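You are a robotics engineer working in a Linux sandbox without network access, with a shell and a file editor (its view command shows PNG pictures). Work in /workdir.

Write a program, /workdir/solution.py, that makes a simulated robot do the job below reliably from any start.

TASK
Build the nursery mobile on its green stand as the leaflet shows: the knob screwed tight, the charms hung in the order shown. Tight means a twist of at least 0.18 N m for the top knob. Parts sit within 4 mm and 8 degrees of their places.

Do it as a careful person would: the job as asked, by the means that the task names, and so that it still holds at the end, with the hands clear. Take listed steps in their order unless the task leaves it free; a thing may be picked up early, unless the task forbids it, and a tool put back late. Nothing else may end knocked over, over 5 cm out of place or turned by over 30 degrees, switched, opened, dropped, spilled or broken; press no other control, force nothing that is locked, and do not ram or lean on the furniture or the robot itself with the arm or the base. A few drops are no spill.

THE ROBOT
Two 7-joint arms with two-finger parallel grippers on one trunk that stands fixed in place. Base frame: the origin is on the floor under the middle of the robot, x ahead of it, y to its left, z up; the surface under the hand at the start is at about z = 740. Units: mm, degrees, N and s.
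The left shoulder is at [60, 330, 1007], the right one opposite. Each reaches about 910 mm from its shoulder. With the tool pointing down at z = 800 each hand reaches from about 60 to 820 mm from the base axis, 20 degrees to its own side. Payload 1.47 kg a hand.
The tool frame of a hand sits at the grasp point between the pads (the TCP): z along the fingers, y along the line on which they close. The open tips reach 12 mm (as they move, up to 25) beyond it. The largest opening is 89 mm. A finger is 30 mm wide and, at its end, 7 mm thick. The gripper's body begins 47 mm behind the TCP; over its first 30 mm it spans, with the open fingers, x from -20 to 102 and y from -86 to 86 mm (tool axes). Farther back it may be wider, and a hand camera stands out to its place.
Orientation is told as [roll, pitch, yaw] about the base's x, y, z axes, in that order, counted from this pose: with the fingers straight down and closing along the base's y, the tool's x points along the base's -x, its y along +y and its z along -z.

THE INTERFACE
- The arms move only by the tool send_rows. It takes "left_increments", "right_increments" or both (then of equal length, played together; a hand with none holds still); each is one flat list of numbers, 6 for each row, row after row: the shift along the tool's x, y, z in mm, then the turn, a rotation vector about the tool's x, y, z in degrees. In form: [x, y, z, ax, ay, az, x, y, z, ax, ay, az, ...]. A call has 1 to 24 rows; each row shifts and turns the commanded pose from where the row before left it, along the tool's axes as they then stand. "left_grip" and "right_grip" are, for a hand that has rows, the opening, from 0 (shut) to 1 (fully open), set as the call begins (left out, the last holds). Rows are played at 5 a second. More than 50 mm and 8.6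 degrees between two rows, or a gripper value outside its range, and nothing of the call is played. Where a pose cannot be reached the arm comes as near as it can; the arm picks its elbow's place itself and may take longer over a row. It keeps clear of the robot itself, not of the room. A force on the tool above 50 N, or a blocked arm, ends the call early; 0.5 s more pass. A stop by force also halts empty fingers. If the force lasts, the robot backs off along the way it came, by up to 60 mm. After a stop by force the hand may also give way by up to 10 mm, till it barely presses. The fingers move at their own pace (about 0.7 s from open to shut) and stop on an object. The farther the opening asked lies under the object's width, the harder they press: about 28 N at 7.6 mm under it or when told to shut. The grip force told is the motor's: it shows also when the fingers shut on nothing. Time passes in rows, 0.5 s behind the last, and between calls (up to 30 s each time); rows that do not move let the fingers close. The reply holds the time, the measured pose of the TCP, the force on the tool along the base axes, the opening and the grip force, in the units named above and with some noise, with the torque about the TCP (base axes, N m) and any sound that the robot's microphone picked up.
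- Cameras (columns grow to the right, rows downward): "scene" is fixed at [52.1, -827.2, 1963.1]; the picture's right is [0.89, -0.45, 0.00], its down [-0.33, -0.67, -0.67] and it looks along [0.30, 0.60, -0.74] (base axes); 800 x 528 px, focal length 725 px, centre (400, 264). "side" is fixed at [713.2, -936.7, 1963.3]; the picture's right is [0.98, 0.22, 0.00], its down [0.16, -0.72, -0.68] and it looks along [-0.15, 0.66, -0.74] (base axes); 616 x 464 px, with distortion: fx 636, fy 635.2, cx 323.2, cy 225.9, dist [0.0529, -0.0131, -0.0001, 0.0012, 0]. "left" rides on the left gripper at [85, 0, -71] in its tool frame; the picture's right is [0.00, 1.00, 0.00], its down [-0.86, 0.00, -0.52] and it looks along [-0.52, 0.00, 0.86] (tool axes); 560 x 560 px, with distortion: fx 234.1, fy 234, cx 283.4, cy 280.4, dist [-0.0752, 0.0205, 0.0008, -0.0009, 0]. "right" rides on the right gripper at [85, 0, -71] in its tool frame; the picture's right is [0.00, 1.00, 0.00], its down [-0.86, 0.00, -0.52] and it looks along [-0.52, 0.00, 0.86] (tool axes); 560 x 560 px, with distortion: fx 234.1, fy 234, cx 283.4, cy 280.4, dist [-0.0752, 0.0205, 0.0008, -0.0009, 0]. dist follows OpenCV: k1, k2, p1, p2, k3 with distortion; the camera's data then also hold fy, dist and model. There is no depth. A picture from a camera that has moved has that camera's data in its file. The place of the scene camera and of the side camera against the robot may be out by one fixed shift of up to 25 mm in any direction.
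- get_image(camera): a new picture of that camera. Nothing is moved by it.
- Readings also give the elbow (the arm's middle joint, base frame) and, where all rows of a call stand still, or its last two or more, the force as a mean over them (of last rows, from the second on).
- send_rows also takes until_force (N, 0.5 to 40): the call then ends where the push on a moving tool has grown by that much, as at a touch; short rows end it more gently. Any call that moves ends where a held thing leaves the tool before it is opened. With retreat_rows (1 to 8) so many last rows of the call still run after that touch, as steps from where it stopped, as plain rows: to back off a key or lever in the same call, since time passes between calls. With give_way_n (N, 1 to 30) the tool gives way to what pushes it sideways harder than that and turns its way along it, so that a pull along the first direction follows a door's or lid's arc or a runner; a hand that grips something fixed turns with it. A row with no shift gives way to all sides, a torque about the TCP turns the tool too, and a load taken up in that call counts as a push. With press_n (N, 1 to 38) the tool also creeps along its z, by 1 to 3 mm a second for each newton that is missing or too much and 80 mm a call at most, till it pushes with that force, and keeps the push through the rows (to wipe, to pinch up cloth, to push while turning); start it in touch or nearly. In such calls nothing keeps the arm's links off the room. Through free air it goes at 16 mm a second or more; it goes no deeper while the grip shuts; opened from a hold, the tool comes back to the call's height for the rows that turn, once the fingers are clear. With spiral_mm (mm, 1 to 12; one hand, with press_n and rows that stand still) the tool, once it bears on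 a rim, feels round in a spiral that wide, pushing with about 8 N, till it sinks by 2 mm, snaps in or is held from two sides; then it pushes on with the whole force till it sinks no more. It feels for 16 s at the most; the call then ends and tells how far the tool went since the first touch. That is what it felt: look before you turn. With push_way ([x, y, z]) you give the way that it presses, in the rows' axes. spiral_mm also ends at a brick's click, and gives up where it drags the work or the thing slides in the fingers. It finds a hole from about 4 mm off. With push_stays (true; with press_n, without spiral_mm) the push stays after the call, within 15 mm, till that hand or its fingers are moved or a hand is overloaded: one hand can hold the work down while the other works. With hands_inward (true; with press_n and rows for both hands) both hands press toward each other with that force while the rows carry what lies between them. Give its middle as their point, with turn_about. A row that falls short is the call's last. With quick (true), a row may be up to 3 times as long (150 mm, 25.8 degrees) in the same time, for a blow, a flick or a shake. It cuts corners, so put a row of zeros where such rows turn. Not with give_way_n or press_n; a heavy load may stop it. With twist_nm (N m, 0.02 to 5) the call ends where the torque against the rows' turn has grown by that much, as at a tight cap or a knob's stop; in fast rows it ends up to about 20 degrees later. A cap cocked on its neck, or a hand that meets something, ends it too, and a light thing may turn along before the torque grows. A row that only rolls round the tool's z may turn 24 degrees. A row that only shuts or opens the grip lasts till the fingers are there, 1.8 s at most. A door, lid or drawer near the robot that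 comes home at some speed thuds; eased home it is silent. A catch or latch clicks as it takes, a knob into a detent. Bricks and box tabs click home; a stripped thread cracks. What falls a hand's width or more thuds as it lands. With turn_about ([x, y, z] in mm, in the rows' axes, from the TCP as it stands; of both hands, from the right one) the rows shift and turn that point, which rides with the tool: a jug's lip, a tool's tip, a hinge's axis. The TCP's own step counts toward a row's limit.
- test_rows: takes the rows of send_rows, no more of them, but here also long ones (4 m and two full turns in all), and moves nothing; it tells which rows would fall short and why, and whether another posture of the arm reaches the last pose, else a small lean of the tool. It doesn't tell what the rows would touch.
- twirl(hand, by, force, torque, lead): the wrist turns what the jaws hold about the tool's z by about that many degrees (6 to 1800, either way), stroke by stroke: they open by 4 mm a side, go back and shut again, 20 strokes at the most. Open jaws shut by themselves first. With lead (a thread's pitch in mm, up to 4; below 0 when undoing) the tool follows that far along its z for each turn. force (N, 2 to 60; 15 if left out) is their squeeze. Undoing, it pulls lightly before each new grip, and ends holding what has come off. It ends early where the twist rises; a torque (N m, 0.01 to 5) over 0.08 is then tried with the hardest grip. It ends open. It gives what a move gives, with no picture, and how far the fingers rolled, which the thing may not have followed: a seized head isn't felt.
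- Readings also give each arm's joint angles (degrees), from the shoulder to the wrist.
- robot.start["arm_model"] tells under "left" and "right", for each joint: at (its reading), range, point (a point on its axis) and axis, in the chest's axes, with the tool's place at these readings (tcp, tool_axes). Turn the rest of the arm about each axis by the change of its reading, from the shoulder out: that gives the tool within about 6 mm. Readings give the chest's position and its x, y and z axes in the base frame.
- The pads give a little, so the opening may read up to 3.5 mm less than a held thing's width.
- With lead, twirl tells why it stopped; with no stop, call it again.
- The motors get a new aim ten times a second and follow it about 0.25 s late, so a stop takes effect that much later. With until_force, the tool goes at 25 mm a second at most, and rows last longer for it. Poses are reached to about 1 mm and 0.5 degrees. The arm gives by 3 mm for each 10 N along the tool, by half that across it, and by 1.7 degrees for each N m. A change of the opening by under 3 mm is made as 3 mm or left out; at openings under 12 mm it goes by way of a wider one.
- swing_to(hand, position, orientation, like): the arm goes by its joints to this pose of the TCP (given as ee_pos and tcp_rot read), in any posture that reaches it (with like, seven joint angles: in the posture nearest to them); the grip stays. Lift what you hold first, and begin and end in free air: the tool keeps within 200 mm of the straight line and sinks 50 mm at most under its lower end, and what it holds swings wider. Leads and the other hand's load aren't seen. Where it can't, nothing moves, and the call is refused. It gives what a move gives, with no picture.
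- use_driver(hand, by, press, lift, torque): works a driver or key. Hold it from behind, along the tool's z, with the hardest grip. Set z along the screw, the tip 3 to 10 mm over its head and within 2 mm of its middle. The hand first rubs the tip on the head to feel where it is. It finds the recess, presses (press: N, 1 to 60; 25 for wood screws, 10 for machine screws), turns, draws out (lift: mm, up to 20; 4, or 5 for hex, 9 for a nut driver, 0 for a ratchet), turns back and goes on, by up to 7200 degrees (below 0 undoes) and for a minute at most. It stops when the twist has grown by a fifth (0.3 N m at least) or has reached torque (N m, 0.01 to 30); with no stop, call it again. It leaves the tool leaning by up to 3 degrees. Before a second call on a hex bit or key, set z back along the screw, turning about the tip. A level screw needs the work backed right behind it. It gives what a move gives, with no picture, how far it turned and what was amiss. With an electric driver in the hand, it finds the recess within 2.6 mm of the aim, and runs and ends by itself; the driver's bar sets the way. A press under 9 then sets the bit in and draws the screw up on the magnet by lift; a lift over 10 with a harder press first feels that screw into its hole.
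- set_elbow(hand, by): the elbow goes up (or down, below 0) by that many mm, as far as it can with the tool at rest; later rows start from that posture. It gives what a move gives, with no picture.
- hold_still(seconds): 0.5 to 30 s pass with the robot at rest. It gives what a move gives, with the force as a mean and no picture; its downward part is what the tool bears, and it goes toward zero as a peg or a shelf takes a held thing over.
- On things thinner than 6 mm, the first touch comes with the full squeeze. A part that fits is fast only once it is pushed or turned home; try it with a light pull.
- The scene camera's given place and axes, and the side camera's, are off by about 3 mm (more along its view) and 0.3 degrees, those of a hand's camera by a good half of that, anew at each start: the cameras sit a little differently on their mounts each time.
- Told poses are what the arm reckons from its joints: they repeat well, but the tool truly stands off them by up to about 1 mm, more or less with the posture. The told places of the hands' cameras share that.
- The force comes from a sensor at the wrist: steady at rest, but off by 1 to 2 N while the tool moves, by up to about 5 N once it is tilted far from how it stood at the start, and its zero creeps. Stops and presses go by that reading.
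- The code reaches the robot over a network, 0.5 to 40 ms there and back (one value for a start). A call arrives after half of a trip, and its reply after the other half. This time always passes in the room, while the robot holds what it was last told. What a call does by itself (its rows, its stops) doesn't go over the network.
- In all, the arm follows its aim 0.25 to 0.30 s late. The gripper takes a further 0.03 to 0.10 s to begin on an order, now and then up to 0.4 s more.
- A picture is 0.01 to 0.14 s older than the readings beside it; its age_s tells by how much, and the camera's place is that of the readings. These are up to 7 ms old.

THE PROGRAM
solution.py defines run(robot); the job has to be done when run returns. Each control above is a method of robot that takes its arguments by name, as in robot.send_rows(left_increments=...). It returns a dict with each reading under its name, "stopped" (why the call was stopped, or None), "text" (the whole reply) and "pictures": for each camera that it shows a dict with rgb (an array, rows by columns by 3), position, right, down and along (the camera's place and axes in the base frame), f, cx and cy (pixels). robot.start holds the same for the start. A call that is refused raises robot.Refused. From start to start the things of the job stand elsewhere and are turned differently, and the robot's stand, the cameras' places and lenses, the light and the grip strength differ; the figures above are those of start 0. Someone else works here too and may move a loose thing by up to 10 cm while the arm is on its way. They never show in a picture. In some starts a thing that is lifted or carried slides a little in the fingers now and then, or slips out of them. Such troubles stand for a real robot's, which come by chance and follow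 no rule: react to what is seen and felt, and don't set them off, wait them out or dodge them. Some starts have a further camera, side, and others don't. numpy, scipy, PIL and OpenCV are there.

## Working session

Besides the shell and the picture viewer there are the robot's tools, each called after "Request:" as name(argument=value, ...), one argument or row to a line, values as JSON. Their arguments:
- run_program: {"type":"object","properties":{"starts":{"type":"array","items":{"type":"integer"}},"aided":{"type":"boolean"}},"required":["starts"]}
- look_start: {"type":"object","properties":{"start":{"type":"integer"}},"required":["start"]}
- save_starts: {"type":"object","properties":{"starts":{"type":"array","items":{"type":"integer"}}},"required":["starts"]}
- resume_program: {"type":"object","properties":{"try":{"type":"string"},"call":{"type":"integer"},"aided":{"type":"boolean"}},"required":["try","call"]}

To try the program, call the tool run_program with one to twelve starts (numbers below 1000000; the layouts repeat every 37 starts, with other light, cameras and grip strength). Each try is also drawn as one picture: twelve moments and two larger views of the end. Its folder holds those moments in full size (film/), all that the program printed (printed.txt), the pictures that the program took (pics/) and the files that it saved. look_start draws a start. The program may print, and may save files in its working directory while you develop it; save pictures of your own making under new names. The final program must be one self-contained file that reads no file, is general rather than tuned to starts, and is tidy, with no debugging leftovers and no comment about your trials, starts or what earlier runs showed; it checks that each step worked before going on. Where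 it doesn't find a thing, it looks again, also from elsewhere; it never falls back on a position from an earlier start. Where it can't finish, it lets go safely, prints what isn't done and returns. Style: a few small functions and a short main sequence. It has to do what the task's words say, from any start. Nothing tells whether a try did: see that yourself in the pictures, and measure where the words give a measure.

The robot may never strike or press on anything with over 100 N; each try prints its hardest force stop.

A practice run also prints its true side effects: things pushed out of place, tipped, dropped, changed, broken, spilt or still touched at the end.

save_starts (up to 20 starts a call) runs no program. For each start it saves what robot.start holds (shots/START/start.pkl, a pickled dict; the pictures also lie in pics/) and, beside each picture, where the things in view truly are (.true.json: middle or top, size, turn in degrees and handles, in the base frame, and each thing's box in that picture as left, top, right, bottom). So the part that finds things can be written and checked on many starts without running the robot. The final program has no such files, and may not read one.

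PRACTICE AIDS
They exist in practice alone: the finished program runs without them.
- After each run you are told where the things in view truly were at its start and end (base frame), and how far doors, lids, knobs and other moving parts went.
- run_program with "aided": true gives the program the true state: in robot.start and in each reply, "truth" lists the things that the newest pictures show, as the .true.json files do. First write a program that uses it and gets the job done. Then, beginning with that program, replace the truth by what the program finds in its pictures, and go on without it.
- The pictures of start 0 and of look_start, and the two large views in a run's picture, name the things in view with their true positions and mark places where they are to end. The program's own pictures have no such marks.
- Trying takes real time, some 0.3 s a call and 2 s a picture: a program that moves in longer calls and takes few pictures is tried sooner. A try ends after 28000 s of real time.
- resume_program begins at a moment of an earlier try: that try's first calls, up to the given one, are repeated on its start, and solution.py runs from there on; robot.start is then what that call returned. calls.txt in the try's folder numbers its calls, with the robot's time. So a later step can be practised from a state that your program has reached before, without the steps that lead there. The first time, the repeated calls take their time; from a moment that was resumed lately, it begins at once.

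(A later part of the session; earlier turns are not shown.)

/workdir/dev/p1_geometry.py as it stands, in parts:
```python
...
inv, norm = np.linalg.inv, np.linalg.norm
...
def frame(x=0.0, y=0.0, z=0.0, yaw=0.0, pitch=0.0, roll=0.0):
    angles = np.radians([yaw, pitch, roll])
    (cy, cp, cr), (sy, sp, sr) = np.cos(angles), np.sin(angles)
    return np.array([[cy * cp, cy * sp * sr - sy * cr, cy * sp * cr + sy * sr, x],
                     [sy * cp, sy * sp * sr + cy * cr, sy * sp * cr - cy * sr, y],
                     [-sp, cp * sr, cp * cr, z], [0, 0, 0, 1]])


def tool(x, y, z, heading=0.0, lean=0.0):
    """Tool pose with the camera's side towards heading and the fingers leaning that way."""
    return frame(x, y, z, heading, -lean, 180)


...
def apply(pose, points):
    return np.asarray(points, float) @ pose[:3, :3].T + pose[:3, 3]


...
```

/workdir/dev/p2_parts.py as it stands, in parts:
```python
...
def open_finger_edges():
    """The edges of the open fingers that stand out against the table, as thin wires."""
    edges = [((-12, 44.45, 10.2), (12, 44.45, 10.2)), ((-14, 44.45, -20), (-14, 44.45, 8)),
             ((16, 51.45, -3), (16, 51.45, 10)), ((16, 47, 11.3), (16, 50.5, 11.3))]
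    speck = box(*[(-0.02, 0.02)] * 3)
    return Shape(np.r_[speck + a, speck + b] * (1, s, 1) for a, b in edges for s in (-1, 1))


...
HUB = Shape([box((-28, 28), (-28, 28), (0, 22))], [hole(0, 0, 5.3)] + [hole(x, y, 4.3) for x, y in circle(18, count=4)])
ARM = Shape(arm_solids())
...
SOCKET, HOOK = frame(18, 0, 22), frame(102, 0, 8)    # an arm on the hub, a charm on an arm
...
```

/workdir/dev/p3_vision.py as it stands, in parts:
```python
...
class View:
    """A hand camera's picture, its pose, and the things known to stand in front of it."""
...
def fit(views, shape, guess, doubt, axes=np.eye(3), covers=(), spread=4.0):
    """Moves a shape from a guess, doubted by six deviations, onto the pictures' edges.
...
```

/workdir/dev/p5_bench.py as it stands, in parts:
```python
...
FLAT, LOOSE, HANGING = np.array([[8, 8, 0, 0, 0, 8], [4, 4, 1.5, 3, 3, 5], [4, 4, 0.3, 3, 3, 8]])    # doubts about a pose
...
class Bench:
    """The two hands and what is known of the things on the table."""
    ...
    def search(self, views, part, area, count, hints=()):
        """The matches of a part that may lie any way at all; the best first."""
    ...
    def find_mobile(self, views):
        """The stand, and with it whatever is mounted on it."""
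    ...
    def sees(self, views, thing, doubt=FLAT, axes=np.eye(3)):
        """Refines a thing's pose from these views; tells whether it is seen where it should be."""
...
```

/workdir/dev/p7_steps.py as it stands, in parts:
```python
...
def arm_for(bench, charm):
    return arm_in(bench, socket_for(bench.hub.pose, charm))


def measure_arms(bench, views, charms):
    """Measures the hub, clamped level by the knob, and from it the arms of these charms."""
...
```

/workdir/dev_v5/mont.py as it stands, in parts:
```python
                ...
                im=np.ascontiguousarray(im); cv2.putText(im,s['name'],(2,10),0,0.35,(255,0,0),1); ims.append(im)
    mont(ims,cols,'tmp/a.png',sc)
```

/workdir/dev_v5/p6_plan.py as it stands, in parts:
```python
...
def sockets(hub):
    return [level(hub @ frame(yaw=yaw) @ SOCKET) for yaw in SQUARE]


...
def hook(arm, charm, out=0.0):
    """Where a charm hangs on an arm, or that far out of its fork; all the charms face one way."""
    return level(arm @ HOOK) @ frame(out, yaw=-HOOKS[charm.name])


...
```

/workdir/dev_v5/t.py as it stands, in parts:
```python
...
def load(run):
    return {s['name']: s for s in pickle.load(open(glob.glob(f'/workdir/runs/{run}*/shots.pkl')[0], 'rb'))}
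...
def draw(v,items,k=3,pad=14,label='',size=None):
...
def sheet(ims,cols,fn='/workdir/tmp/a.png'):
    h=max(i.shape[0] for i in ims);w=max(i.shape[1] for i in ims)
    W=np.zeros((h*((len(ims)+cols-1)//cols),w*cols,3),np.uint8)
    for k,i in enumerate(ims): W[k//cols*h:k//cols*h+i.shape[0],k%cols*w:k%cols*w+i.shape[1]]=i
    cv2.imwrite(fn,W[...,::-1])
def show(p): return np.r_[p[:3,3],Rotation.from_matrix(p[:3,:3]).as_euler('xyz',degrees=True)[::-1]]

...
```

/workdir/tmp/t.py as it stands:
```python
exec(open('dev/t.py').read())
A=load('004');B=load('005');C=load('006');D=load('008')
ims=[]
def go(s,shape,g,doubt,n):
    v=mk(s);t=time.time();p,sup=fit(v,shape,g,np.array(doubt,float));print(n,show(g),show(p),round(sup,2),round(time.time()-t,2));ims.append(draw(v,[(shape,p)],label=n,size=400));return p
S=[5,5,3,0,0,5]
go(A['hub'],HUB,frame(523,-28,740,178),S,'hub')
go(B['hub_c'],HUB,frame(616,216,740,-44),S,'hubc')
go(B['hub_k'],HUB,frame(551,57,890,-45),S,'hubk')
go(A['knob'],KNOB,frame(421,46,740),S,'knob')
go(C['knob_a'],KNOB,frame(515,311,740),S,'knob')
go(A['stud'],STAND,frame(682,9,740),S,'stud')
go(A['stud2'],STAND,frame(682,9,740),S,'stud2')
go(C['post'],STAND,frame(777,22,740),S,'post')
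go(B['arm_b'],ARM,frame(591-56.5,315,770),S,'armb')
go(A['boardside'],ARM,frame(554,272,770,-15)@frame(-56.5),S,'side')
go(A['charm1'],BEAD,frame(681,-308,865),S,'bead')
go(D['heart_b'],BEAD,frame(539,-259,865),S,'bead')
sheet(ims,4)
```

Request:
run_program(
  starts=[108,109,110,111,112,113,114,115,116,117],
)

```text
start 108: the program ran to its end; ended at 788 s after 498 calls; force stops 0; side effects: none; picture: runs/041_start108/film.png
truly, at the start (base frame, mm): mobile stand middle [561.0, 208.0, 835.0], turned 172.0 degrees; mobile hub middle [405.0, 167.0, 751.0], turned 93.0 degrees; mobile arm middle [561.0, 565.0, 766.0], turned 10.0 degrees; mobile arm middle [570.0, 516.0, 766.0], turned 10.0 degrees; mobile arm middle [579.0, 466.0, 766.0], turned 10.0 degrees; mobile arm middle [588.0, 417.0, 766.0], turned 10.0 degrees; star charm middle [562.0, -231.0, 828.0], turned -101.0 degrees; cloud charm middle [588.0, -102.0, 832.0], turned -101.0 degrees; moon charm middle [550.0, -295.0, 827.0], turned -101.0 degrees; heart charm middle [575.0, -166.0, 827.0], turned -101.0 degrees; top knob middle [389.0, 377.0, 756.0], turned -10.0 degrees; parts board middle [576.0, 491.0, 755.0], turned -80.0 degrees; charm stand middle [559.0, -197.0, 804.0], turned 169.0 degrees; nursery mobile leaflet middle [810.0, 290.0, 873.0], turned -84.0 degrees
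truly, at the end (base frame, mm): mobile stand middle [560.0, 207.0, 835.0], turned 170.0 degrees; mobile hub middle [561.0, 207.0, 901.0], turned 29.0 degrees; mobile arm middle [525.0, 273.0, 908.0], turned 118.0 degrees; mobile arm middle [626.0, 243.0, 908.0], turned 28.0 degrees; mobile arm middle [495.0, 171.0, 908.0], turned -151.0 degrees; mobile arm middle [596.0, 142.0, 908.0], turned -61.0 degrees; star charm middle [617.0, 102.0, 883.0], turned -61.0 degrees; cloud charm middle [666.0, 263.0, 887.0], turned -61.0 degrees; moon charm middle [505.0, 311.0, 882.0], turned -61.0 degrees; heart charm middle [456.0, 149.0, 882.0], turned -61.0 degrees; top knob middle [560.0, 207.0, 935.0], turned 28.0 degrees; end knob middle [410.0, -626.0, 761.0], turned 28.0 degrees; knob rest middle [410.0, -660.0, 747.0], turned -90.0 degrees; ribbon rod middle [525.0, -659.0, 766.0], turned 90.0 degrees; parts board middle [576.0, 491.0, 755.0], turned -80.0 degrees

start 109: the program ran to its end; ended at 2524 s after 1641 calls; force stops 0; side effects: none; picture: runs/041_start109/film.png
truly, at the start (base frame, mm): mobile stand middle [753.0, 92.0, 835.0], turned -4.0 degrees; mobile hub middle [546.0, 94.0, 751.0], turned -24.0 degrees; mobile arm middle [640.0, 446.0, 766.0], turned 0.0 degrees; mobile arm middle [640.0, 396.0, 766.0], turned 0.0 degrees; mobile arm middle [640.0, 346.0, 766.0], turned 0.0 degrees; mobile arm middle [639.0, 296.0, 766.0], turned 0.0 degrees; star charm middle [696.0, -232.0, 828.0], turned -76.0 degrees; cloud charm middle [664.0, -104.0, 832.0], turned -76.0 degrees; moon charm middle [711.0, -296.0, 827.0], turned -76.0 degrees; heart charm middle [680.0, -168.0, 827.0], turned -76.0 degrees; top knob middle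 [594.0, 181.0, 756.0], turned -101.0 degrees; parts board middle [641.0, 371.0, 755.0], turned -90.0 degrees; end knob middle [560.0, -676.0, 761.0], turned 28.0 degrees; knob rest middle [560.0, -710.0, 747.0], turned -90.0 degrees; ribbon rod middle [675.0, -709.0, 766.0], turned 90.0 degrees
truly, at the end (base frame, mm): mobile stand middle [713.0, 51.0, 835.0], turned -20.0 degrees; mobile hub middle [713.0, 51.0, 901.0], turned -76.0 degrees; mobile arm middle [696.0, 124.0, 908.0], turned 103.0 degrees; mobile arm middle [787.0, 65.0, 908.0], turned 9.0 degrees; mobile arm middle [641.0, 32.0, 908.0], turned -165.0 degrees; mobile arm middle [731.0, -21.0, 908.0], turned -76.0 degrees; star charm middle [742.0, -63.0, 883.0], turned -73.0 degrees; cloud charm middle [832.0, 72.0, 887.0], turned -80.0 degrees; moon charm middle [686.0, 168.0, 882.0], turned -73.0 degrees; heart charm middle [599.0, 22.0, 883.0], turned -74.0 degrees; top knob middle [713.0, 51.0, 935.0], turned -52.0 degrees
the stand has slipped out of the fingers
the stand has slipped out of the fingers
the arm has slipped out of the fingers
the star has slipped out of the fingers
the heart is not where it should be
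the moon is not where it should be
a charm is out of its place
a charm is out of its place
the cloud is not where it should be
the cloud is not where it should be
the cloud has slipped out of the fingers
the fingers did not close on the cloud

start 110: the program ran to its end; ended at 876 s after 524 calls; force stops 0; side effects: none; picture: runs/041_start110/film.png
truly, at the start (base frame, mm): mobile stand middle [393.0, 84.0, 835.0], turned -1.0 degrees; mobile hub middle [358.0, 267.0, 751.0], turned 113.0 degrees; mobile arm middle [512.0, 526.0, 766.0], turned -32.0 degrees; mobile arm middle [486.0, 484.0, 766.0], turned -32.0 degrees; mobile arm middle [460.0, 441.0, 766.0], turned -32.0 degrees; mobile arm middle [433.0, 398.0, 766.0], turned -32.0 degrees; star charm middle [401.0, -197.0, 828.0], turned -95.0 degrees; cloud charm middle [413.0, -66.0, 832.0], turned -95.0 degrees; moon charm middle [395.0, -263.0, 827.0], turned -95.0 degrees; heart charm middle [407.0, -132.0, 827.0], turned -95.0 degrees; top knob middle [520.0, 238.0, 756.0], turned -11.0 degrees; parts board middle [474.0, 461.0, 755.0], turned -122.0 degrees; charm stand middle [394.0, -164.0, 804.0], turned 175.0 degrees; nursery mobile leaflet middle [836.0, 395.0, 873.0], turned -103.0 degrees
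truly, at the end (base frame, mm): mobile stand middle [628.0, 55.0, 835.0], turned -2.0 degrees; mobile hub middle [628.0, 55.0, 901.0], turned 117.0 degrees; mobile arm middle [594.0, 121.0, 908.0], turned 117.0 degrees; mobile arm middle [695.0, 89.0, 908.0], turned 27.0 degrees; mobile arm middle [562.0, 20.0, 908.0], turned -152.0 degrees; mobile arm middle [663.0, -11.0, 908.0], turned -61.0 degrees; star charm middle [685.0, -52.0, 883.0], turned -62.0 degrees; cloud charm middle [736.0, 110.0, 887.0], turned -62.0 degrees; moon charm middle [573.0, 161.0, 882.0], turned -59.0 degrees; heart charm middle [522.0, -1.0, 882.0], turned -62.0 degrees; top knob middle [628.0, 55.0, 935.0], turned 114.0 degrees; parts board middle [474.0, 461.0, 755.0], turned -122.0 degrees; end knob middle [410.0, -626.0, 761.0], turned 28.0 degrees; knob rest middle [410.0, -660.0, 747.0], turned -90.0 degrees; ribbon rod middle [525.0, -659.0, 766.0], turned 90.0 degrees; charm stand middle [394.0, -164.0, 804.0], turned 175.0 degrees

start 111: the program ran to its end; ended at 907 s after 565 calls; force stops 0; side effects: none; picture: runs/041_start111/film.png
truly, at the start (base frame, mm): mobile stand middle [483.0, 0.0, 835.0], turned 163.0 degrees; mobile hub middle [653.0, 83.0, 751.0], turned 61.0 degrees; mobile arm middle [509.0, 441.0, 766.0], turned -12.0 degrees; mobile arm middle [499.0, 392.0, 766.0], turned -12.0 degrees; mobile arm middle [489.0, 343.0, 766.0], turned -12.0 degrees; mobile arm middle [479.0, 294.0, 766.0], turned -12.0 degrees; star charm middle [627.0, -281.0, 828.0], turned -121.0 degrees; cloud charm middle [696.0, -169.0, 832.0], turned -121.0 degrees; moon charm middle [593.0, -337.0, 827.0], turned -121.0 degrees; heart charm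 middle [662.0, -225.0, 827.0], turned -121.0 degrees; top knob middle [654.0, 258.0, 756.0], turned 136.0 degrees; end knob middle [460.0, -726.0, 761.0], turned 28.0 degrees; ribbon rod middle [575.0, -759.0, 766.0], turned 90.0 degrees; knob rest middle [460.0, -760.0, 747.0], turned -90.0 degrees; ribbon rod middle [645.0, -759.0, 766.0], turned 90.0 degrees; rod rest middle [610.0, -760.0, 750.0], turned -90.0 degrees
truly, at the end (base frame, mm): mobile stand middle [482.0, -1.0, 835.0], turned 163.0 degrees; mobile hub middle [482.0, -2.0, 901.0], turned 10.0 degrees; mobile arm middle [469.0, 72.0, 908.0], turned 100.0 degrees; mobile arm middle [556.0, 13.0, 908.0], turned 12.0 degrees; mobile arm middle [409.0, -15.0, 908.0], turned -169.0 degrees; mobile arm middle [496.0, -75.0, 908.0], turned -80.0 degrees; star charm middle [504.0, -119.0, 883.0], turned -79.0 degrees; cloud charm middle [599.0, 21.0, 887.0], turned -78.0 degrees; moon charm middle [461.0, 117.0, 882.0], turned -80.0 degrees; heart charm middle [363.0, -23.0, 882.0], turned -80.0 degrees; top knob middle [482.0, -1.0, 935.0], turned 155.0 degrees; parts board middle [495.0, 367.0, 755.0], turned -102.0 degrees
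the arm is not where it should be

start 112: the program ran to its end; ended at 932 s after 584 calls; force stops 0; side effects: none; picture: runs/041_start112/film.png
truly, at the start (base frame, mm): mobile stand middle [697.0, 13.0, 835.0], turned 97.0 degrees; mobile hub middle [485.0, 7.0, 751.0], turned -52.0 degrees; mobile arm middle [592.0, 301.0, 766.0], turned -4.0 degrees; mobile arm middle [589.0, 251.0, 766.0], turned -4.0 degrees; mobile arm middle [586.0, 201.0, 766.0], turned -4.0 degrees; mobile arm middle [582.0, 151.0, 766.0], turned -4.0 degrees; star charm middle [526.0, -296.0, 828.0], turned -64.0 degrees; cloud charm middle [469.0, -177.0, 832.0], turned -64.0 degrees; moon charm middle [554.0, -355.0, 827.0], turned -64.0 degrees; heart charm middle [497.0, -237.0, 827.0], turned -64.0 degrees; top knob middle [426.0, 240.0, 756.0], turned 24.0 degrees; charm stand middle [503.0, -271.0, 804.0], turned -154.0 degrees; parts board middle [589.0, 226.0, 755.0], turned -94.0 degrees
truly, at the end (base frame, mm): mobile stand middle [619.0, 18.0, 835.0], turned 95.0 degrees; mobile hub middle [619.0, 17.0, 901.0], turned -71.0 degrees; mobile arm middle [594.0, 88.0, 908.0], turned 109.0 degrees; mobile arm middle [689.0, 42.0, 908.0], turned 19.0 degrees; mobile arm middle [548.0, -7.0, 908.0], turned -160.0 degrees; mobile arm middle [643.0, -53.0, 908.0], turned -71.0 degrees; star charm middle [658.0, -97.0, 883.0], turned -71.0 degrees; cloud charm middle [734.0, 57.0, 887.0], turned -71.0 degrees; moon charm middle [579.0, 131.0, 882.0], turned -70.0 degrees; heart charm middle [506.0, -23.0, 882.0], turned -71.0 degrees; top knob middle [619.0, 18.0, 935.0], turned 61.0 degrees; charm stand middle [503.0, -271.0, 804.0], turned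 -154.0 degrees

start 113: the program ran to its end; ended at 841 s after 517 calls; force stops 0; side effects: none; picture: runs/041_start113/film.png
truly, at the start (base frame, mm): mobile stand middle [731.0, -43.0, 835.0], turned 87.0 degrees; mobile hub middle [533.0, 97.0, 751.0], turned -97.0 degrees; mobile arm middle [461.0, 379.0, 766.0], turned 18.0 degrees; mobile arm middle [477.0, 331.0, 766.0], turned 18.0 degrees; mobile arm middle [493.0, 284.0, 766.0], turned 18.0 degrees; mobile arm middle [509.0, 236.0, 766.0], turned 18.0 degrees; star charm middle [550.0, -309.0, 828.0], turned -64.0 degrees; cloud charm middle [491.0, -191.0, 832.0], turned -64.0 degrees; moon charm middle [579.0, -368.0, 827.0], turned -64.0 degrees; heart charm middle [520.0, -250.0, 827.0], turned -64.0 degrees; top knob middle [451.0, 531.0, 756.0], turned 55.0 degrees; parts board middle [487.0, 308.0, 755.0], turned -72.0 degrees; nursery mobile leaflet middle [814.0, 353.0, 873.0], turned -86.0 degrees; charm stand middle [526.0, -284.0, 804.0], turned -154.0 degrees
truly, at the end (base frame, mm): mobile stand middle [441.0, 18.0, 835.0], turned 87.0 degrees; mobile hub middle [441.0, 17.0, 901.0], turned -83.0 degrees; mobile arm middle [431.0, 92.0, 908.0], turned 97.0 degrees; mobile arm middle [515.0, 27.0, 908.0], turned 8.0 degrees; mobile arm middle [366.0, 8.0, 908.0], turned -173.0 degrees; mobile arm middle [450.0, -57.0, 908.0], turned -82.0 degrees; star charm middle [457.0, -101.0, 883.0], turned -82.0 degrees; cloud charm middle [559.0, 33.0, 887.0], turned -84.0 degrees; moon charm middle [425.0, 138.0, 882.0], turned -83.0 degrees; heart charm middle [321.0, 3.0, 882.0], turned -83.0 degrees; top knob middle [441.0, 18.0, 935.0], turned 5.0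 degrees; parts board middle [487.0, 308.0, 755.0], turned -72.0 degrees; charm stand middle [526.0, -284.0, 804.0], turned -154.0 degrees

start 114: the program ran to its end; ended at 797 s after 494 calls; force stops 0; side effects: none; picture: runs/041_start114/film.png
truly, at the start (base frame, mm): mobile stand middle [682.0, 9.0, 835.0], turned 64.0 degrees; mobile hub middle [523.0, -28.0, 751.0], turned 178.0 degrees; mobile arm middle [591.0, 418.0, 766.0], turned -15.0 degrees; mobile arm middle [579.0, 369.0, 766.0], turned -15.0 degrees; mobile arm middle [566.0, 321.0, 766.0], turned -15.0 degrees; mobile arm middle [554.0, 272.0, 766.0], turned -15.0 degrees; star charm middle [648.0, -365.0, 828.0], turned -120.0 degrees; cloud charm middle [714.0, -250.0, 832.0], turned -120.0 degrees; moon charm middle [616.0, -422.0, 827.0], turned -120.0 degrees; heart charm middle [681.0, -308.0, 827.0], turned -120.0 degrees; top knob middle [421.0, 46.0, 756.0], turned 135.0 degrees; charm stand middle [656.0, -331.0, 804.0], turned 150.0 degrees; parts board middle [574.0, 345.0, 755.0], turned -105.0 degrees
truly, at the end (base frame, mm): mobile stand middle [499.0, -162.0, 835.0], turned 63.0 degrees; mobile hub middle [499.0, -161.0, 901.0], turned -180.0 degrees; mobile arm middle [498.0, -87.0, 908.0], turned 91.0 degrees; mobile arm middle [574.0, -161.0, 908.0], turned 1.0 degrees; mobile arm middle [425.0, -161.0, 908.0], turned 180.0 degrees; mobile arm middle [500.0, -236.0, 908.0], turned -90.0 degrees; star charm middle [501.0, -282.0, 883.0], turned -90.0 degrees; cloud charm middle [618.0, -160.0, 887.0], turned -88.0 degrees; moon charm middle [498.0, -41.0, 882.0], turned -89.0 degrees; heart charm middle [379.0, -161.0, 882.0],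 turned -89.0 degrees; top knob middle [499.0, -162.0, 935.0], turned 161.0 degrees; parts board middle [574.0, 345.0, 755.0], turned -105.0 degrees

start 115: the program ran to its end; ended at 886 s after 517 calls; force stops 0; side effects: none; picture: runs/041_start115/film.png
truly, at the start (base frame, mm): mobile stand middle [771.0, -148.0, 835.0], turned 59.0 degrees; mobile hub middle [599.0, -93.0, 751.0], turned -59.0 degrees; mobile arm middle [631.0, 396.0, 766.0], turned 8.0 degrees; mobile arm middle [638.0, 347.0, 766.0], turned 8.0 degrees; mobile arm middle [645.0, 297.0, 766.0], turned 8.0 degrees; mobile arm middle [652.0, 248.0, 766.0], turned 8.0 degrees; star charm middle [508.0, -329.0, 828.0], turned -95.0 degrees; cloud charm middle [520.0, -197.0, 832.0], turned -95.0 degrees; moon charm middle [503.0, -394.0, 827.0], turned -95.0 degrees; heart charm middle [514.0, -263.0, 827.0], turned -95.0 degrees; top knob middle [490.0, 323.0, 756.0], turned 77.0 degrees; charm stand middle [501.0, -295.0, 804.0], turned 175.0 degrees; parts board middle [643.0, 322.0, 755.0], turned -82.0 degrees
truly, at the end (base frame, mm): mobile stand middle [604.0, 41.0, 835.0], turned 58.0 degrees; mobile hub middle [604.0, 41.0, 901.0], turned -70.0 degrees; mobile arm middle [578.0, 111.0, 908.0], turned 111.0 degrees; mobile arm middle [674.0, 66.0, 908.0], turned 20.0 degrees; mobile arm middle [533.0, 17.0, 908.0], turned -161.0 degrees; mobile arm middle [629.0, -29.0, 908.0], turned -70.0 degrees; star charm middle [644.0, -71.0, 883.0], turned -71.0 degrees; cloud charm middle [718.0, 82.0, 887.0], turned -70.0 degrees; moon charm middle [562.0, 156.0, 882.0], turned -70.0 degrees; heart charm middle [490.0, 2.0, 882.0], turned -70.0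 degrees; top knob middle [604.0, 41.0, 935.0], turned 107.0 degrees; charm stand middle [501.0, -295.0, 804.0], turned 175.0 degrees
the stand is not where it was

start 116: the program ran to its end; ended at 871 s after 528 calls; force stops 0; side effects: none; picture: runs/041_start116/film.png
truly, at the start (base frame, mm): mobile stand middle [534.0, 127.0, 835.0], turned -86.0 degrees; mobile hub middle [414.0, 283.0, 751.0], turned 87.0 degrees; mobile arm middle [572.0, 505.0, 766.0], turned -8.0 degrees; mobile arm middle [565.0, 455.0, 766.0], turned -8.0 degrees; mobile arm middle [558.0, 406.0, 766.0], turned -8.0 degrees; mobile arm middle [551.0, 356.0, 766.0], turned -8.0 degrees; star charm middle [593.0, -221.0, 828.0], turned -97.0 degrees; cloud charm middle [609.0, -90.0, 832.0], turned -97.0 degrees; moon charm middle [584.0, -286.0, 827.0], turned -97.0 degrees; heart charm middle [601.0, -156.0, 827.0], turned -97.0 degrees; top knob middle [398.0, 121.0, 756.0], turned -58.0 degrees; end knob middle [460.0, -626.0, 761.0], turned 28.0 degrees; parts board middle [563.0, 430.0, 755.0], turned -98.0 degrees; knob rest middle [460.0, -660.0, 747.0], turned -90.0 degrees; ribbon rod middle [575.0, -659.0, 766.0], turned 90.0 degrees; ribbon rod middle [645.0, -659.0, 766.0], turned 90.0 degrees
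truly, at the end (base frame, mm): mobile stand middle [534.0, 127.0, 835.0], turned -86.0 degrees; mobile hub middle [534.0, 127.0, 901.0], turned 25.0 degrees; mobile arm middle [502.0, 194.0, 908.0], turned 115.0 degrees; mobile arm middle [601.0, 159.0, 908.0], turned 26.0 degrees; mobile arm middle [466.0, 95.0, 908.0], turned -154.0 degrees; mobile arm middle [565.0, 59.0, 908.0], turned -65.0 degrees; star charm middle [583.0, 17.0, 883.0], turned -66.0 degrees; cloud charm middle [641.0, 179.0, 887.0], turned -65.0 degrees; moon charm middle [482.0, 237.0, 882.0], turned -65.0 degrees; heart charm middle [425.0, 75.0, 882.0], turned -64.0 degrees; top knob middle [534.0, 127.0, 935.0], turned -9.0 degrees; end knob middle [460.0, -626.0, 761.0], turned 28.0 degrees; parts board middle [563.0, 430.0, 755.0], turned -98.0 degrees; knob rest middle [460.0, -660.0, 747.0], turned -90.0 degrees

start 117: the program ran to its end; ended at 1016 s after 613 calls; force stops 0; side effects: none; picture: runs/041_start117/film.png
truly, at the start (base frame, mm): mobile stand middle [479.0, 9.0, 835.0], turned -79.0 degrees; mobile hub middle [434.0, 236.0, 751.0], turned 32.0 degrees; mobile arm middle [569.0, 355.0, 766.0], turned 6.0 degrees; mobile arm middle [574.0, 306.0, 766.0], turned 6.0 degrees; mobile arm middle [579.0, 256.0, 766.0], turned 6.0 degrees; mobile arm middle [584.0, 206.0, 766.0], turned 6.0 degrees; star charm middle [608.0, -288.0, 828.0], turned -89.0 degrees; cloud charm middle [606.0, -156.0, 832.0], turned -89.0 degrees; moon charm middle [609.0, -353.0, 827.0], turned -89.0 degrees; heart charm middle [607.0, -222.0, 827.0], turned -89.0 degrees; top knob middle [749.0, 433.0, 756.0], turned 86.0 degrees; charm stand middle [597.0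, -255.0, 804.0], turned -179.0 degrees; parts board middle [578.0, 281.0, 755.0], turned -84.0 degrees
truly, at the end (base frame, mm): mobile stand middle [478.0, 7.0, 835.0], turned -79.0 degrees; mobile hub middle [478.0, 7.0, 901.0], turned 7.0 degrees; mobile arm middle [469.0, 81.0, 908.0], turned 97.0 degrees; mobile arm middle [552.0, 17.0, 908.0], turned 8.0 degrees; mobile arm middle [404.0, -2.0, 908.0], turned -173.0 degrees; mobile arm middle [487.0, -67.0, 908.0], turned -83.0 degrees; star charm middle [494.0, -111.0, 883.0], turned -81.0 degrees; cloud charm middle [597.0, 24.0, 887.0], turned -82.0 degrees; moon charm middle [463.0, 127.0, 882.0], turned -83.0 degrees; heart charm middle [358.0, -8.0, 882.0], turned -83.0 degrees; top knob middle [478.0, 7.0, 935.0], turned 98.0 degrees
the cloud has slipped out of the fingers
the star has slipped out of the fingers
```

View /workdir/runs/041_start109/film.png

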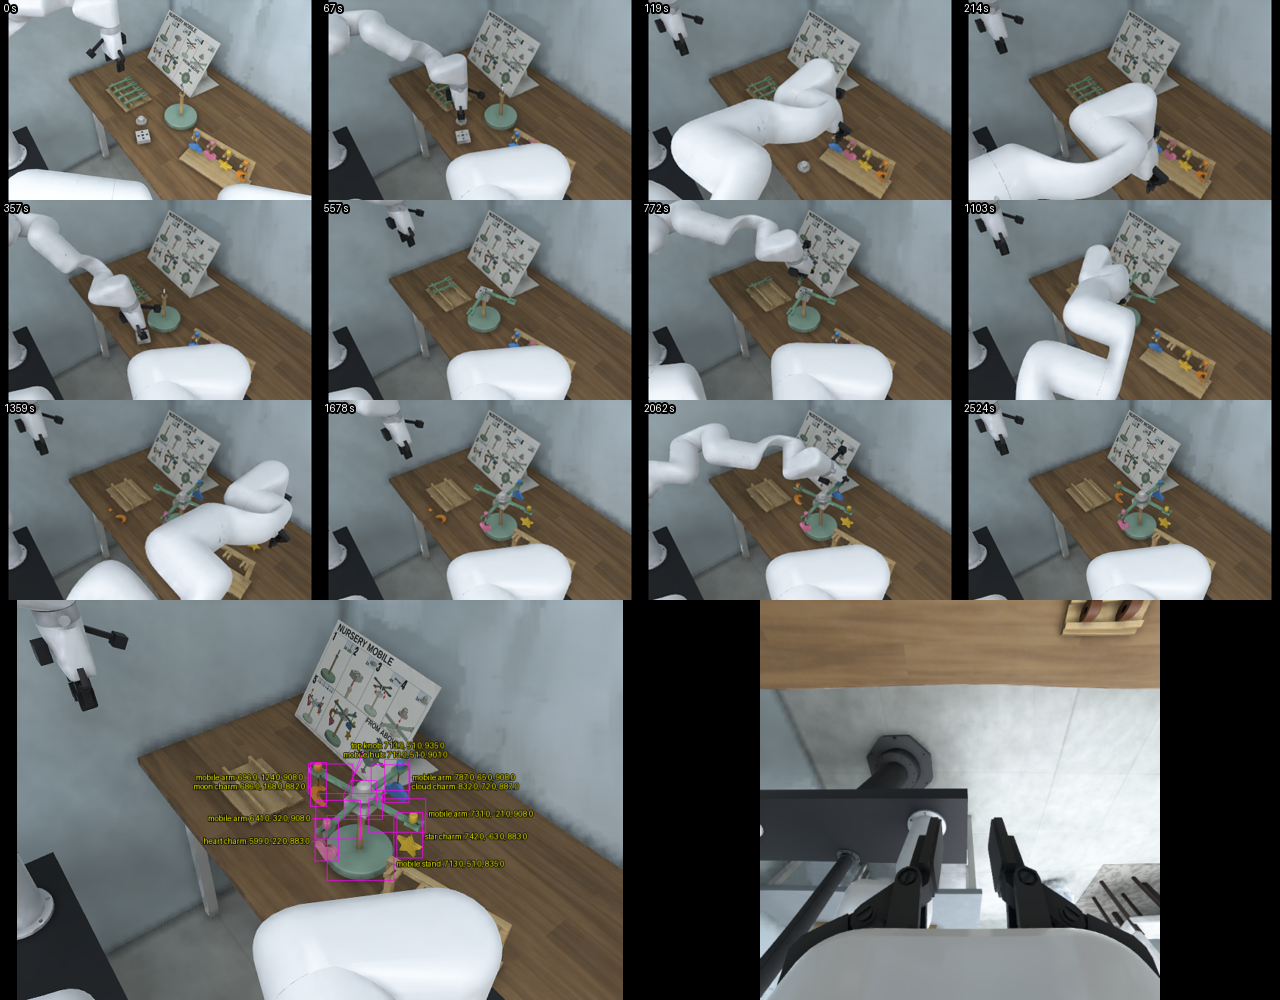

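```bash
cd /workdir; ls runs/041_start109 runs/041_start109/film; ls runs/041_start109/pics | wc -l; ls runs/041_start109/pics | tail -8; cat runs/041_start109/pics/$(ls runs/041_start109/pics | grep json | tail -1) | head -c 900; grep -n twirl runs/041_start109/calls.txt; grep -c get_image runs/041_start109/calls.txt
```

```text
runs/041_start109:
calls.txt
film
film.png
pics
printed.txt
solution.py

runs/041_start109/film:
00_0s.png
01_67s.png
02_119s.png
03_214s.png
04_357s.png
05_557s.png
06_772s.png
07_1103s.png
08_1359s.png
09_1678s.png
10_2062s.png
11_2524s.png
534
985_left.json
985_left.png
989_left.json
989_left.png
991_left.json
991_left.png
999_left.json
999_left.png
{"position": [728.3, 34.0, 1120.3], "right": [-0.4085, -0.9128, -0.0012], "down": [-0.8777, 0.3924, 0.2752], "along": [-0.2507, 0.1135, -0.9614], "f": 234.1, "cx": 283.4, "cy": 280.4, "fy": 234.0, "dist": [-0.0752, 0.0205, 0.0008, -0.0009, 0], "model": "radial", "age_s": 0.044}564:564 950.0 s twirl
565:565 999.5 s twirl
566:566 1047.4 s twirl
263
```

```bash
cd /workdir && cat > tmp/sh.py <<'E'
import sys,glob,cv2,numpy as np,re
run,a,b=sys.argv[1],int(sys.argv[2]),int(sys.argv[3]); size=int(sys.argv[4]) if len(sys.argv)>4 else 260; cols=1560//size
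T={int(l.split()[0]):l.split()[1] for l in open(f'runs/{run}/calls.txt') if l[0].isdigit()}
fs=sorted((int(re.search(r'(\d+)_\w+.png',f.split('/')[-1]).group(1)),f) for f in glob.glob(f'runs/{run}/pics/*.png'))
ims=[]
for n,f in fs:
    if a<=n<=b:
        im=cv2.resize(cv2.imread(f)[:440],(size,size*440//560),interpolation=cv2.INTER_AREA); cv2.putText(im,f'{n}{f.split("_")[-1][0]} {T.get(n)}',(2,12),0,0.45,(0,255,255),1); ims.append(im)
h=ims[0].shape[0]; W=np.zeros((h*((len(ims)+cols-1)//cols),size*cols,3),np.uint8)
for k,i in enumerate(ims): W[k//cols*h:(k//cols+1)*h,k%cols*size:(k%cols+1)*size]=i
cv2.imwrite('tmp/a.png',W); print(len(ims))
E
awk '$2>1050 && $2<1400' runs/041_start109/calls.txt | sed -n '1p;$p'; python3 tmp/sh.py 041_start109 570 760
```

```text
569 1051.6 s send_rows
812 1394.6 s send_rows
24
```

View /workdir/tmp/a.png

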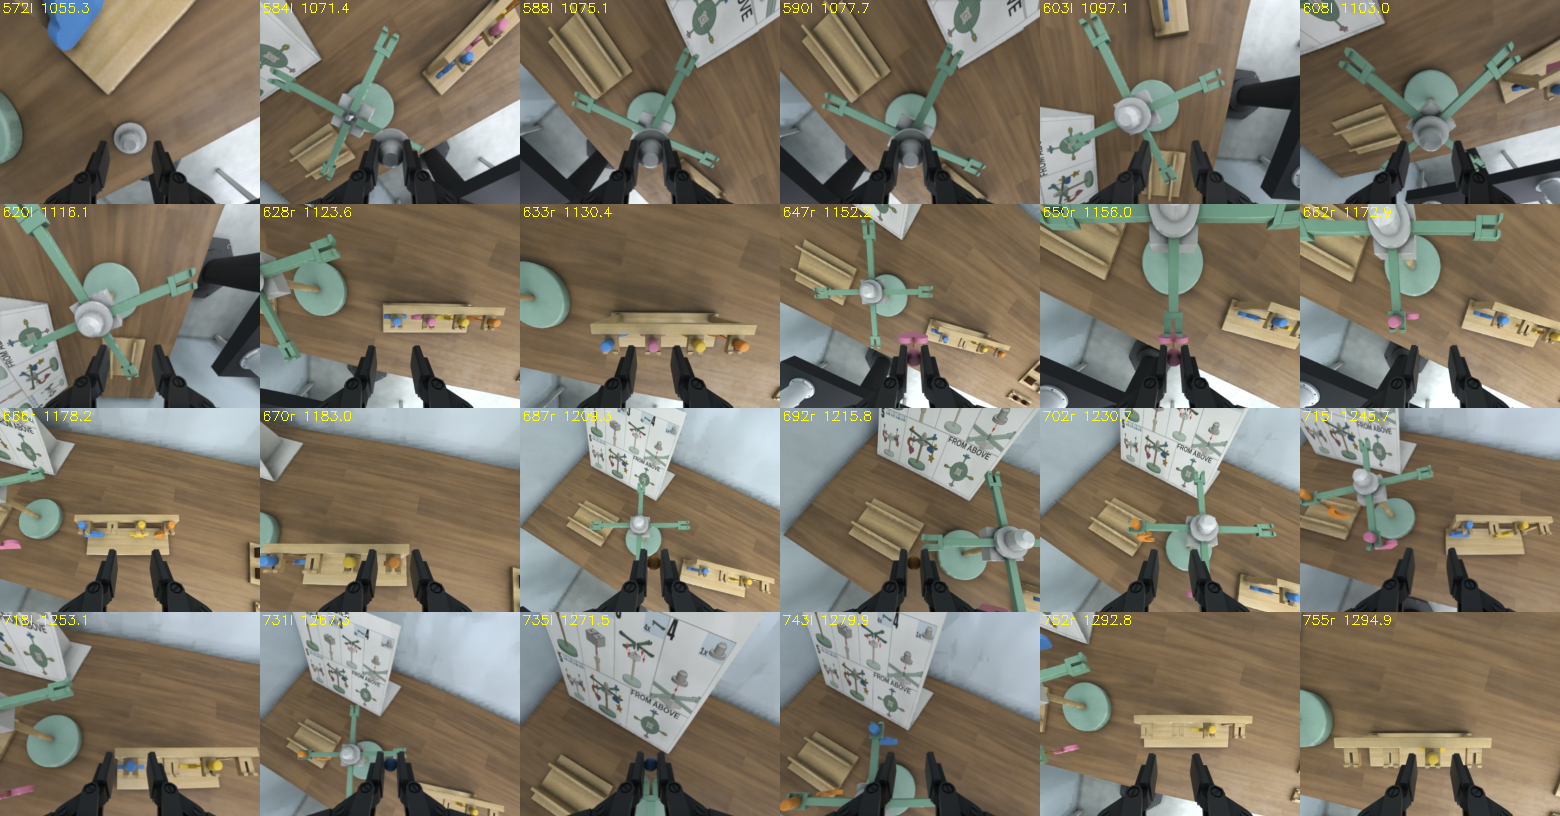

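```bash
cd /workdir && tail -2 runs/041_start109/calls.txt; python3 tmp/sh.py 041_start109 752 900
```

```text
1640 2523.3 s send_rows
1641 2524.3 s set_elbow
22
```

View /workdir/tmp/a.png

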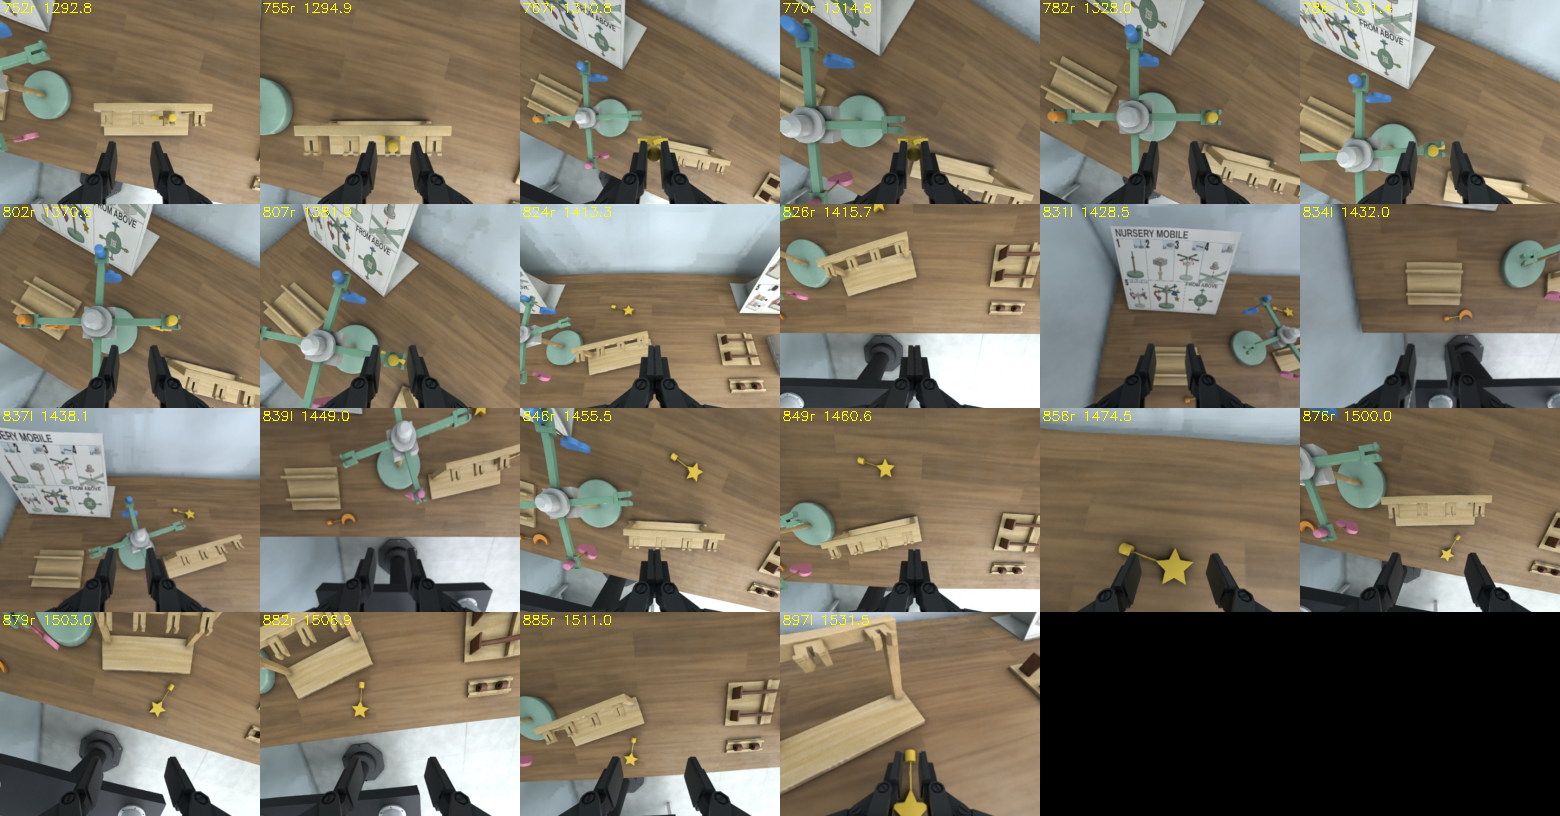

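```bash
cd /workdir && cat >> dev/t.py <<'E'

def pic(run,n):
    f=glob.glob(f'/workdir/runs/{run}/pics/{n:03d}_*.png')[0]; p=json.load(open(f[:-3]+'json')); p['rgb']=cv2.imread(f)[...,::-1].copy(); return p
def calib(run,side):
    n=min(k for f in glob.glob(f'/workdir/runs/{run}/pics/*_{side}.png') if (k:=int(f.split('/')[-1].split('_')[0]))>0)
    v=View(pic(run,n),88.7); v.near=[]
    s,pose=fit([v],open_finger_edges(),v.tool,[3,3,3,0,0,0],v.tool[:3,:3],spread=7)
    return -apply(inv(v.tool),pose[:3,3]),v.wood
E
cat > tmp/m42.py <<'E'
exec(open('dev/t.py').read()); exec(open('dev/p7_steps.py').read())
run='041_start109'; off,wood=calib(run,'right'); print(off)
b=Bench(R); b.area=(440,900,-600,650); b.hub.pose=frame(713,51,890,28); b.hub.mounted=True; b.stand.pose=frame(713,51,740)
v=View(pic(run,767),16,off,wood); b.knob.pose=frame(713,51,920); b.knob.mounted=True
for a,s in zip(b.arms,sockets(b.hub.pose)): a.pose=s; a.mounted=True
b.find_mobile([v]); print(show(b.hub.pose))
star=b.charms[3]; measure_arms(b,[v],[star]); arm=arm_for(b,star); print('hub',show(b.hub.pose),'arm',show(arm.pose))
ims=[draw(v,[(ARM,arm.pose),(HUB,b.hub.pose)],size=380)]
A=arm.pose.copy()
for n in (782,786,802,807):
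    v=View(pic(run,n),34 if n in (782,802) else 38,off,wood)
    if n in (782,802): star.pose=hook(A,star)
    ok=b.sees([v],star,HANGING if n in (782,802) else FLAT); print(n,ok,show(inv(hook(A,star))@star.pose), 'tool',show(v.tool))
    ims.append(draw(v,[(ARM,A),(star.shape,star.pose)],size=500,label=str(n)))
    h,p=fit([v],ARM,A,[4,4,0,0,0,4]); print('   arm hook moved',show(inv(A@HOOK)@p@HOOK),h)
sheet(ims,3)
E
python3 tmp/m42.py; grep -n get_image runs/041_start109/calls.txt | awk '{print NR, $0}' | awk '$3>1280 && $3<1400' | tr '\n' ';'; ls runs/041_start109/pics/*.png | sed 's/.*\///' | sort -n | grep -v '^000' | awk '{print NR,$0}' | awk '$2+0>750 && $2+0<830' | tr '\n' ';'; awk '$2>1340 && $2<1375' runs/041_start109/calls.txt | tr '\n' ';'
```

```text
[-0.77 -2.33  1.8 ]
[682.66 125.97 890.    27.39  -0.     0.  ]
hub [682.67 125.74 890.    27.66  -0.     0.  ] arm [691.09 109.71 912.   -61.35   0.     0.  ]
782 True [-0.52 -0.28 -0.01 -4.34 -1.47 -0.59] tool [ 669.58   46.21  994.37   28.61  -24.59 -179.84]
   arm hook moved [ 0.8  -0.72 -0.   -0.12  0.   -0.  ] 0.7209302325581395
786 True [-0.31 -0.04 -0.01 13.37 -1.47 -0.59] tool [729.11  15.34 987.2   24.9  -36.44 179.09]
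   arm hook moved [ 0.72 -0.37  0.    0.2  -0.   -0.  ] 0.7286432160804021
802 True [ 0.37 -0.23  0.02 -5.65 -3.36  1.05] tool [656.85  43.03 994.08  28.77 -34.62 179.98]
   arm hook moved [ 1.03 -0.71 -0.    0.06  0.    0.  ] 0.6652173913043479
807 True [ 0.73  0.05  0.02 -3.53 -3.36  1.05] tool [ 734.45   15.63  986.66   38.56  -40.04 -179.88]
   arm hook moved [ 0.51 -0.5   0.    0.17 -0.   -0.  ] 0.6934673366834171
118 749:749 1286.8 s get_image;119 753:753 1292.8 s get_image;120 770:770 1314.8 s get_image;121 772:772 1316.4 s get_image;122 777:777 1322.6 s get_image;123 780:780 1324.8 s get_image;124 783:783 1328.0 s get_image;125 785:785 1329.8 s get_image;126 792:792 1346.0 s get_image;127 795:795 1349.3 s get_image;128 801:801 1369.8 s get_image;112 752_right.png;113 755_right.png;114 767_right.png;115 770_right.png;116 782_right.png;117 786_right.png;118 802_right.png;119 807_right.png;120 824_right.png;121 826_right.png;789 1342.3 s send_rows;790 1344.7 s send_rows;791 1346.0 s send_rows;792 1346.0 s get_image;793 1348.4 s send_rows;794 1349.3 s send_rows;795 1349.3 s get_image;796 1358.6 s send_rows;797 1360.0 s send_rows;798 1361.0 s send_rows;799 1369.0 s send_rows;800 1369.7 s send_rows;801 1369.8 s get_image;802 1370.6 s send_rows;803 1371.9 s send_rows;804 1373.9 s send_rows;
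```

View /workdir/tmp/a.png

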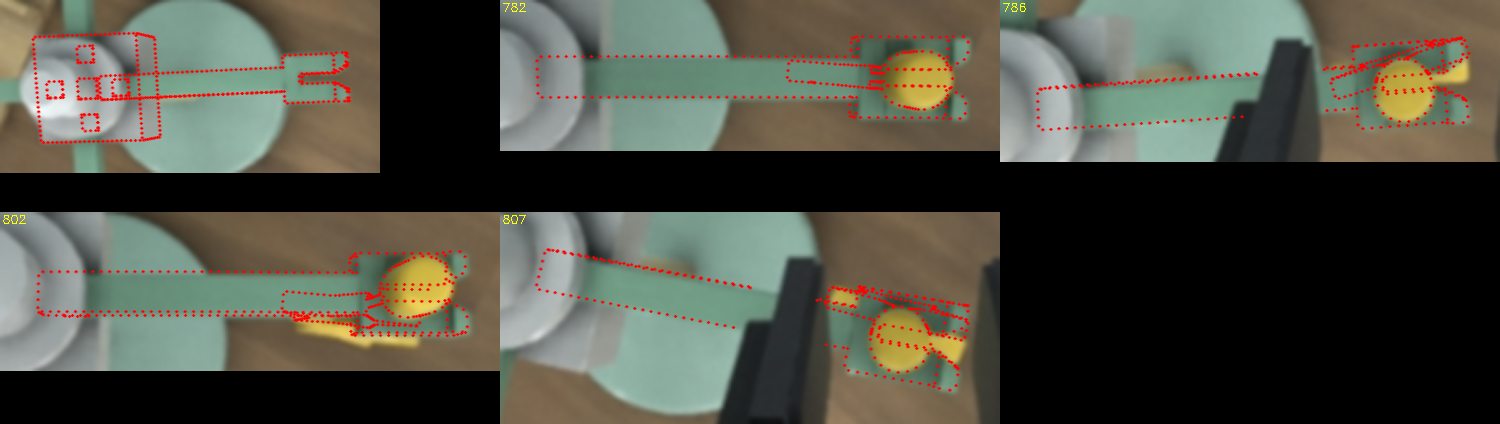

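```bash
cd /workdir && awk '$1>752 && $1<771' runs/041_start109/calls.txt | tr '\n' ';'; ls runs/041_start109/pics/*.png | sed 's/.*\///; s/_.*//' | sort -n | awk '$1>900' | tr '\n' ' '; python3 tmp/sh.py 041_start109 930 1330 195
```

```text
753 1292.8 s get_image;754 1293.6 s send_rows;755 1294.9 s send_rows;756 1296.7 s send_rows;757 1297.4 s send_rows;758 1298.2 s send_rows;759 1298.9 s send_rows;760 1299.8 s send_rows;761 1301.0 s send_rows;762 1303.1 s send_rows;763 1304.5 s send_rows;764 1306.2 s send_rows;765 1307.7 s send_rows;766 1310.1 s send_rows;767 1310.8 s send_rows;768 1313.3 s send_rows;769 1314.8 s send_rows;770 1314.8 s get_image;916 917 944 947 955 964 967 974 977 982 985 989 991 999 1001 1004 1007 1011 1024 1026 1029 1037 1040 1046 1049 1053 1055 1063 1066 1069 1072 1077 1099 1100 1118 1123 1135 1145 1148 1153 1176 1180 1195 1197 1201 1208 1211 1217 1220 1224 1226 1235 1238 1243 1261 1263 1266 1272 1286 1290 1302 1304 1307 1315 1317 1322 1325 1329 1331 1338 1341 1346 1362 1364 1367 1372 1382 1385 1391 1394 1398 1400 1408 1411 1416 1432 1435 1438 1446 1449 1455 1458 1462 1464 1471 1474 1479 1494 1496 1499 1504 1534 1537 1543 1546 1550 1552 1559 1562 1567 1592 1595 1600 1603 1607 1609 1617 1620 1623 1626 1633 1647 1649 1652 1657 1679 1685 1697 1699 1702 66
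```

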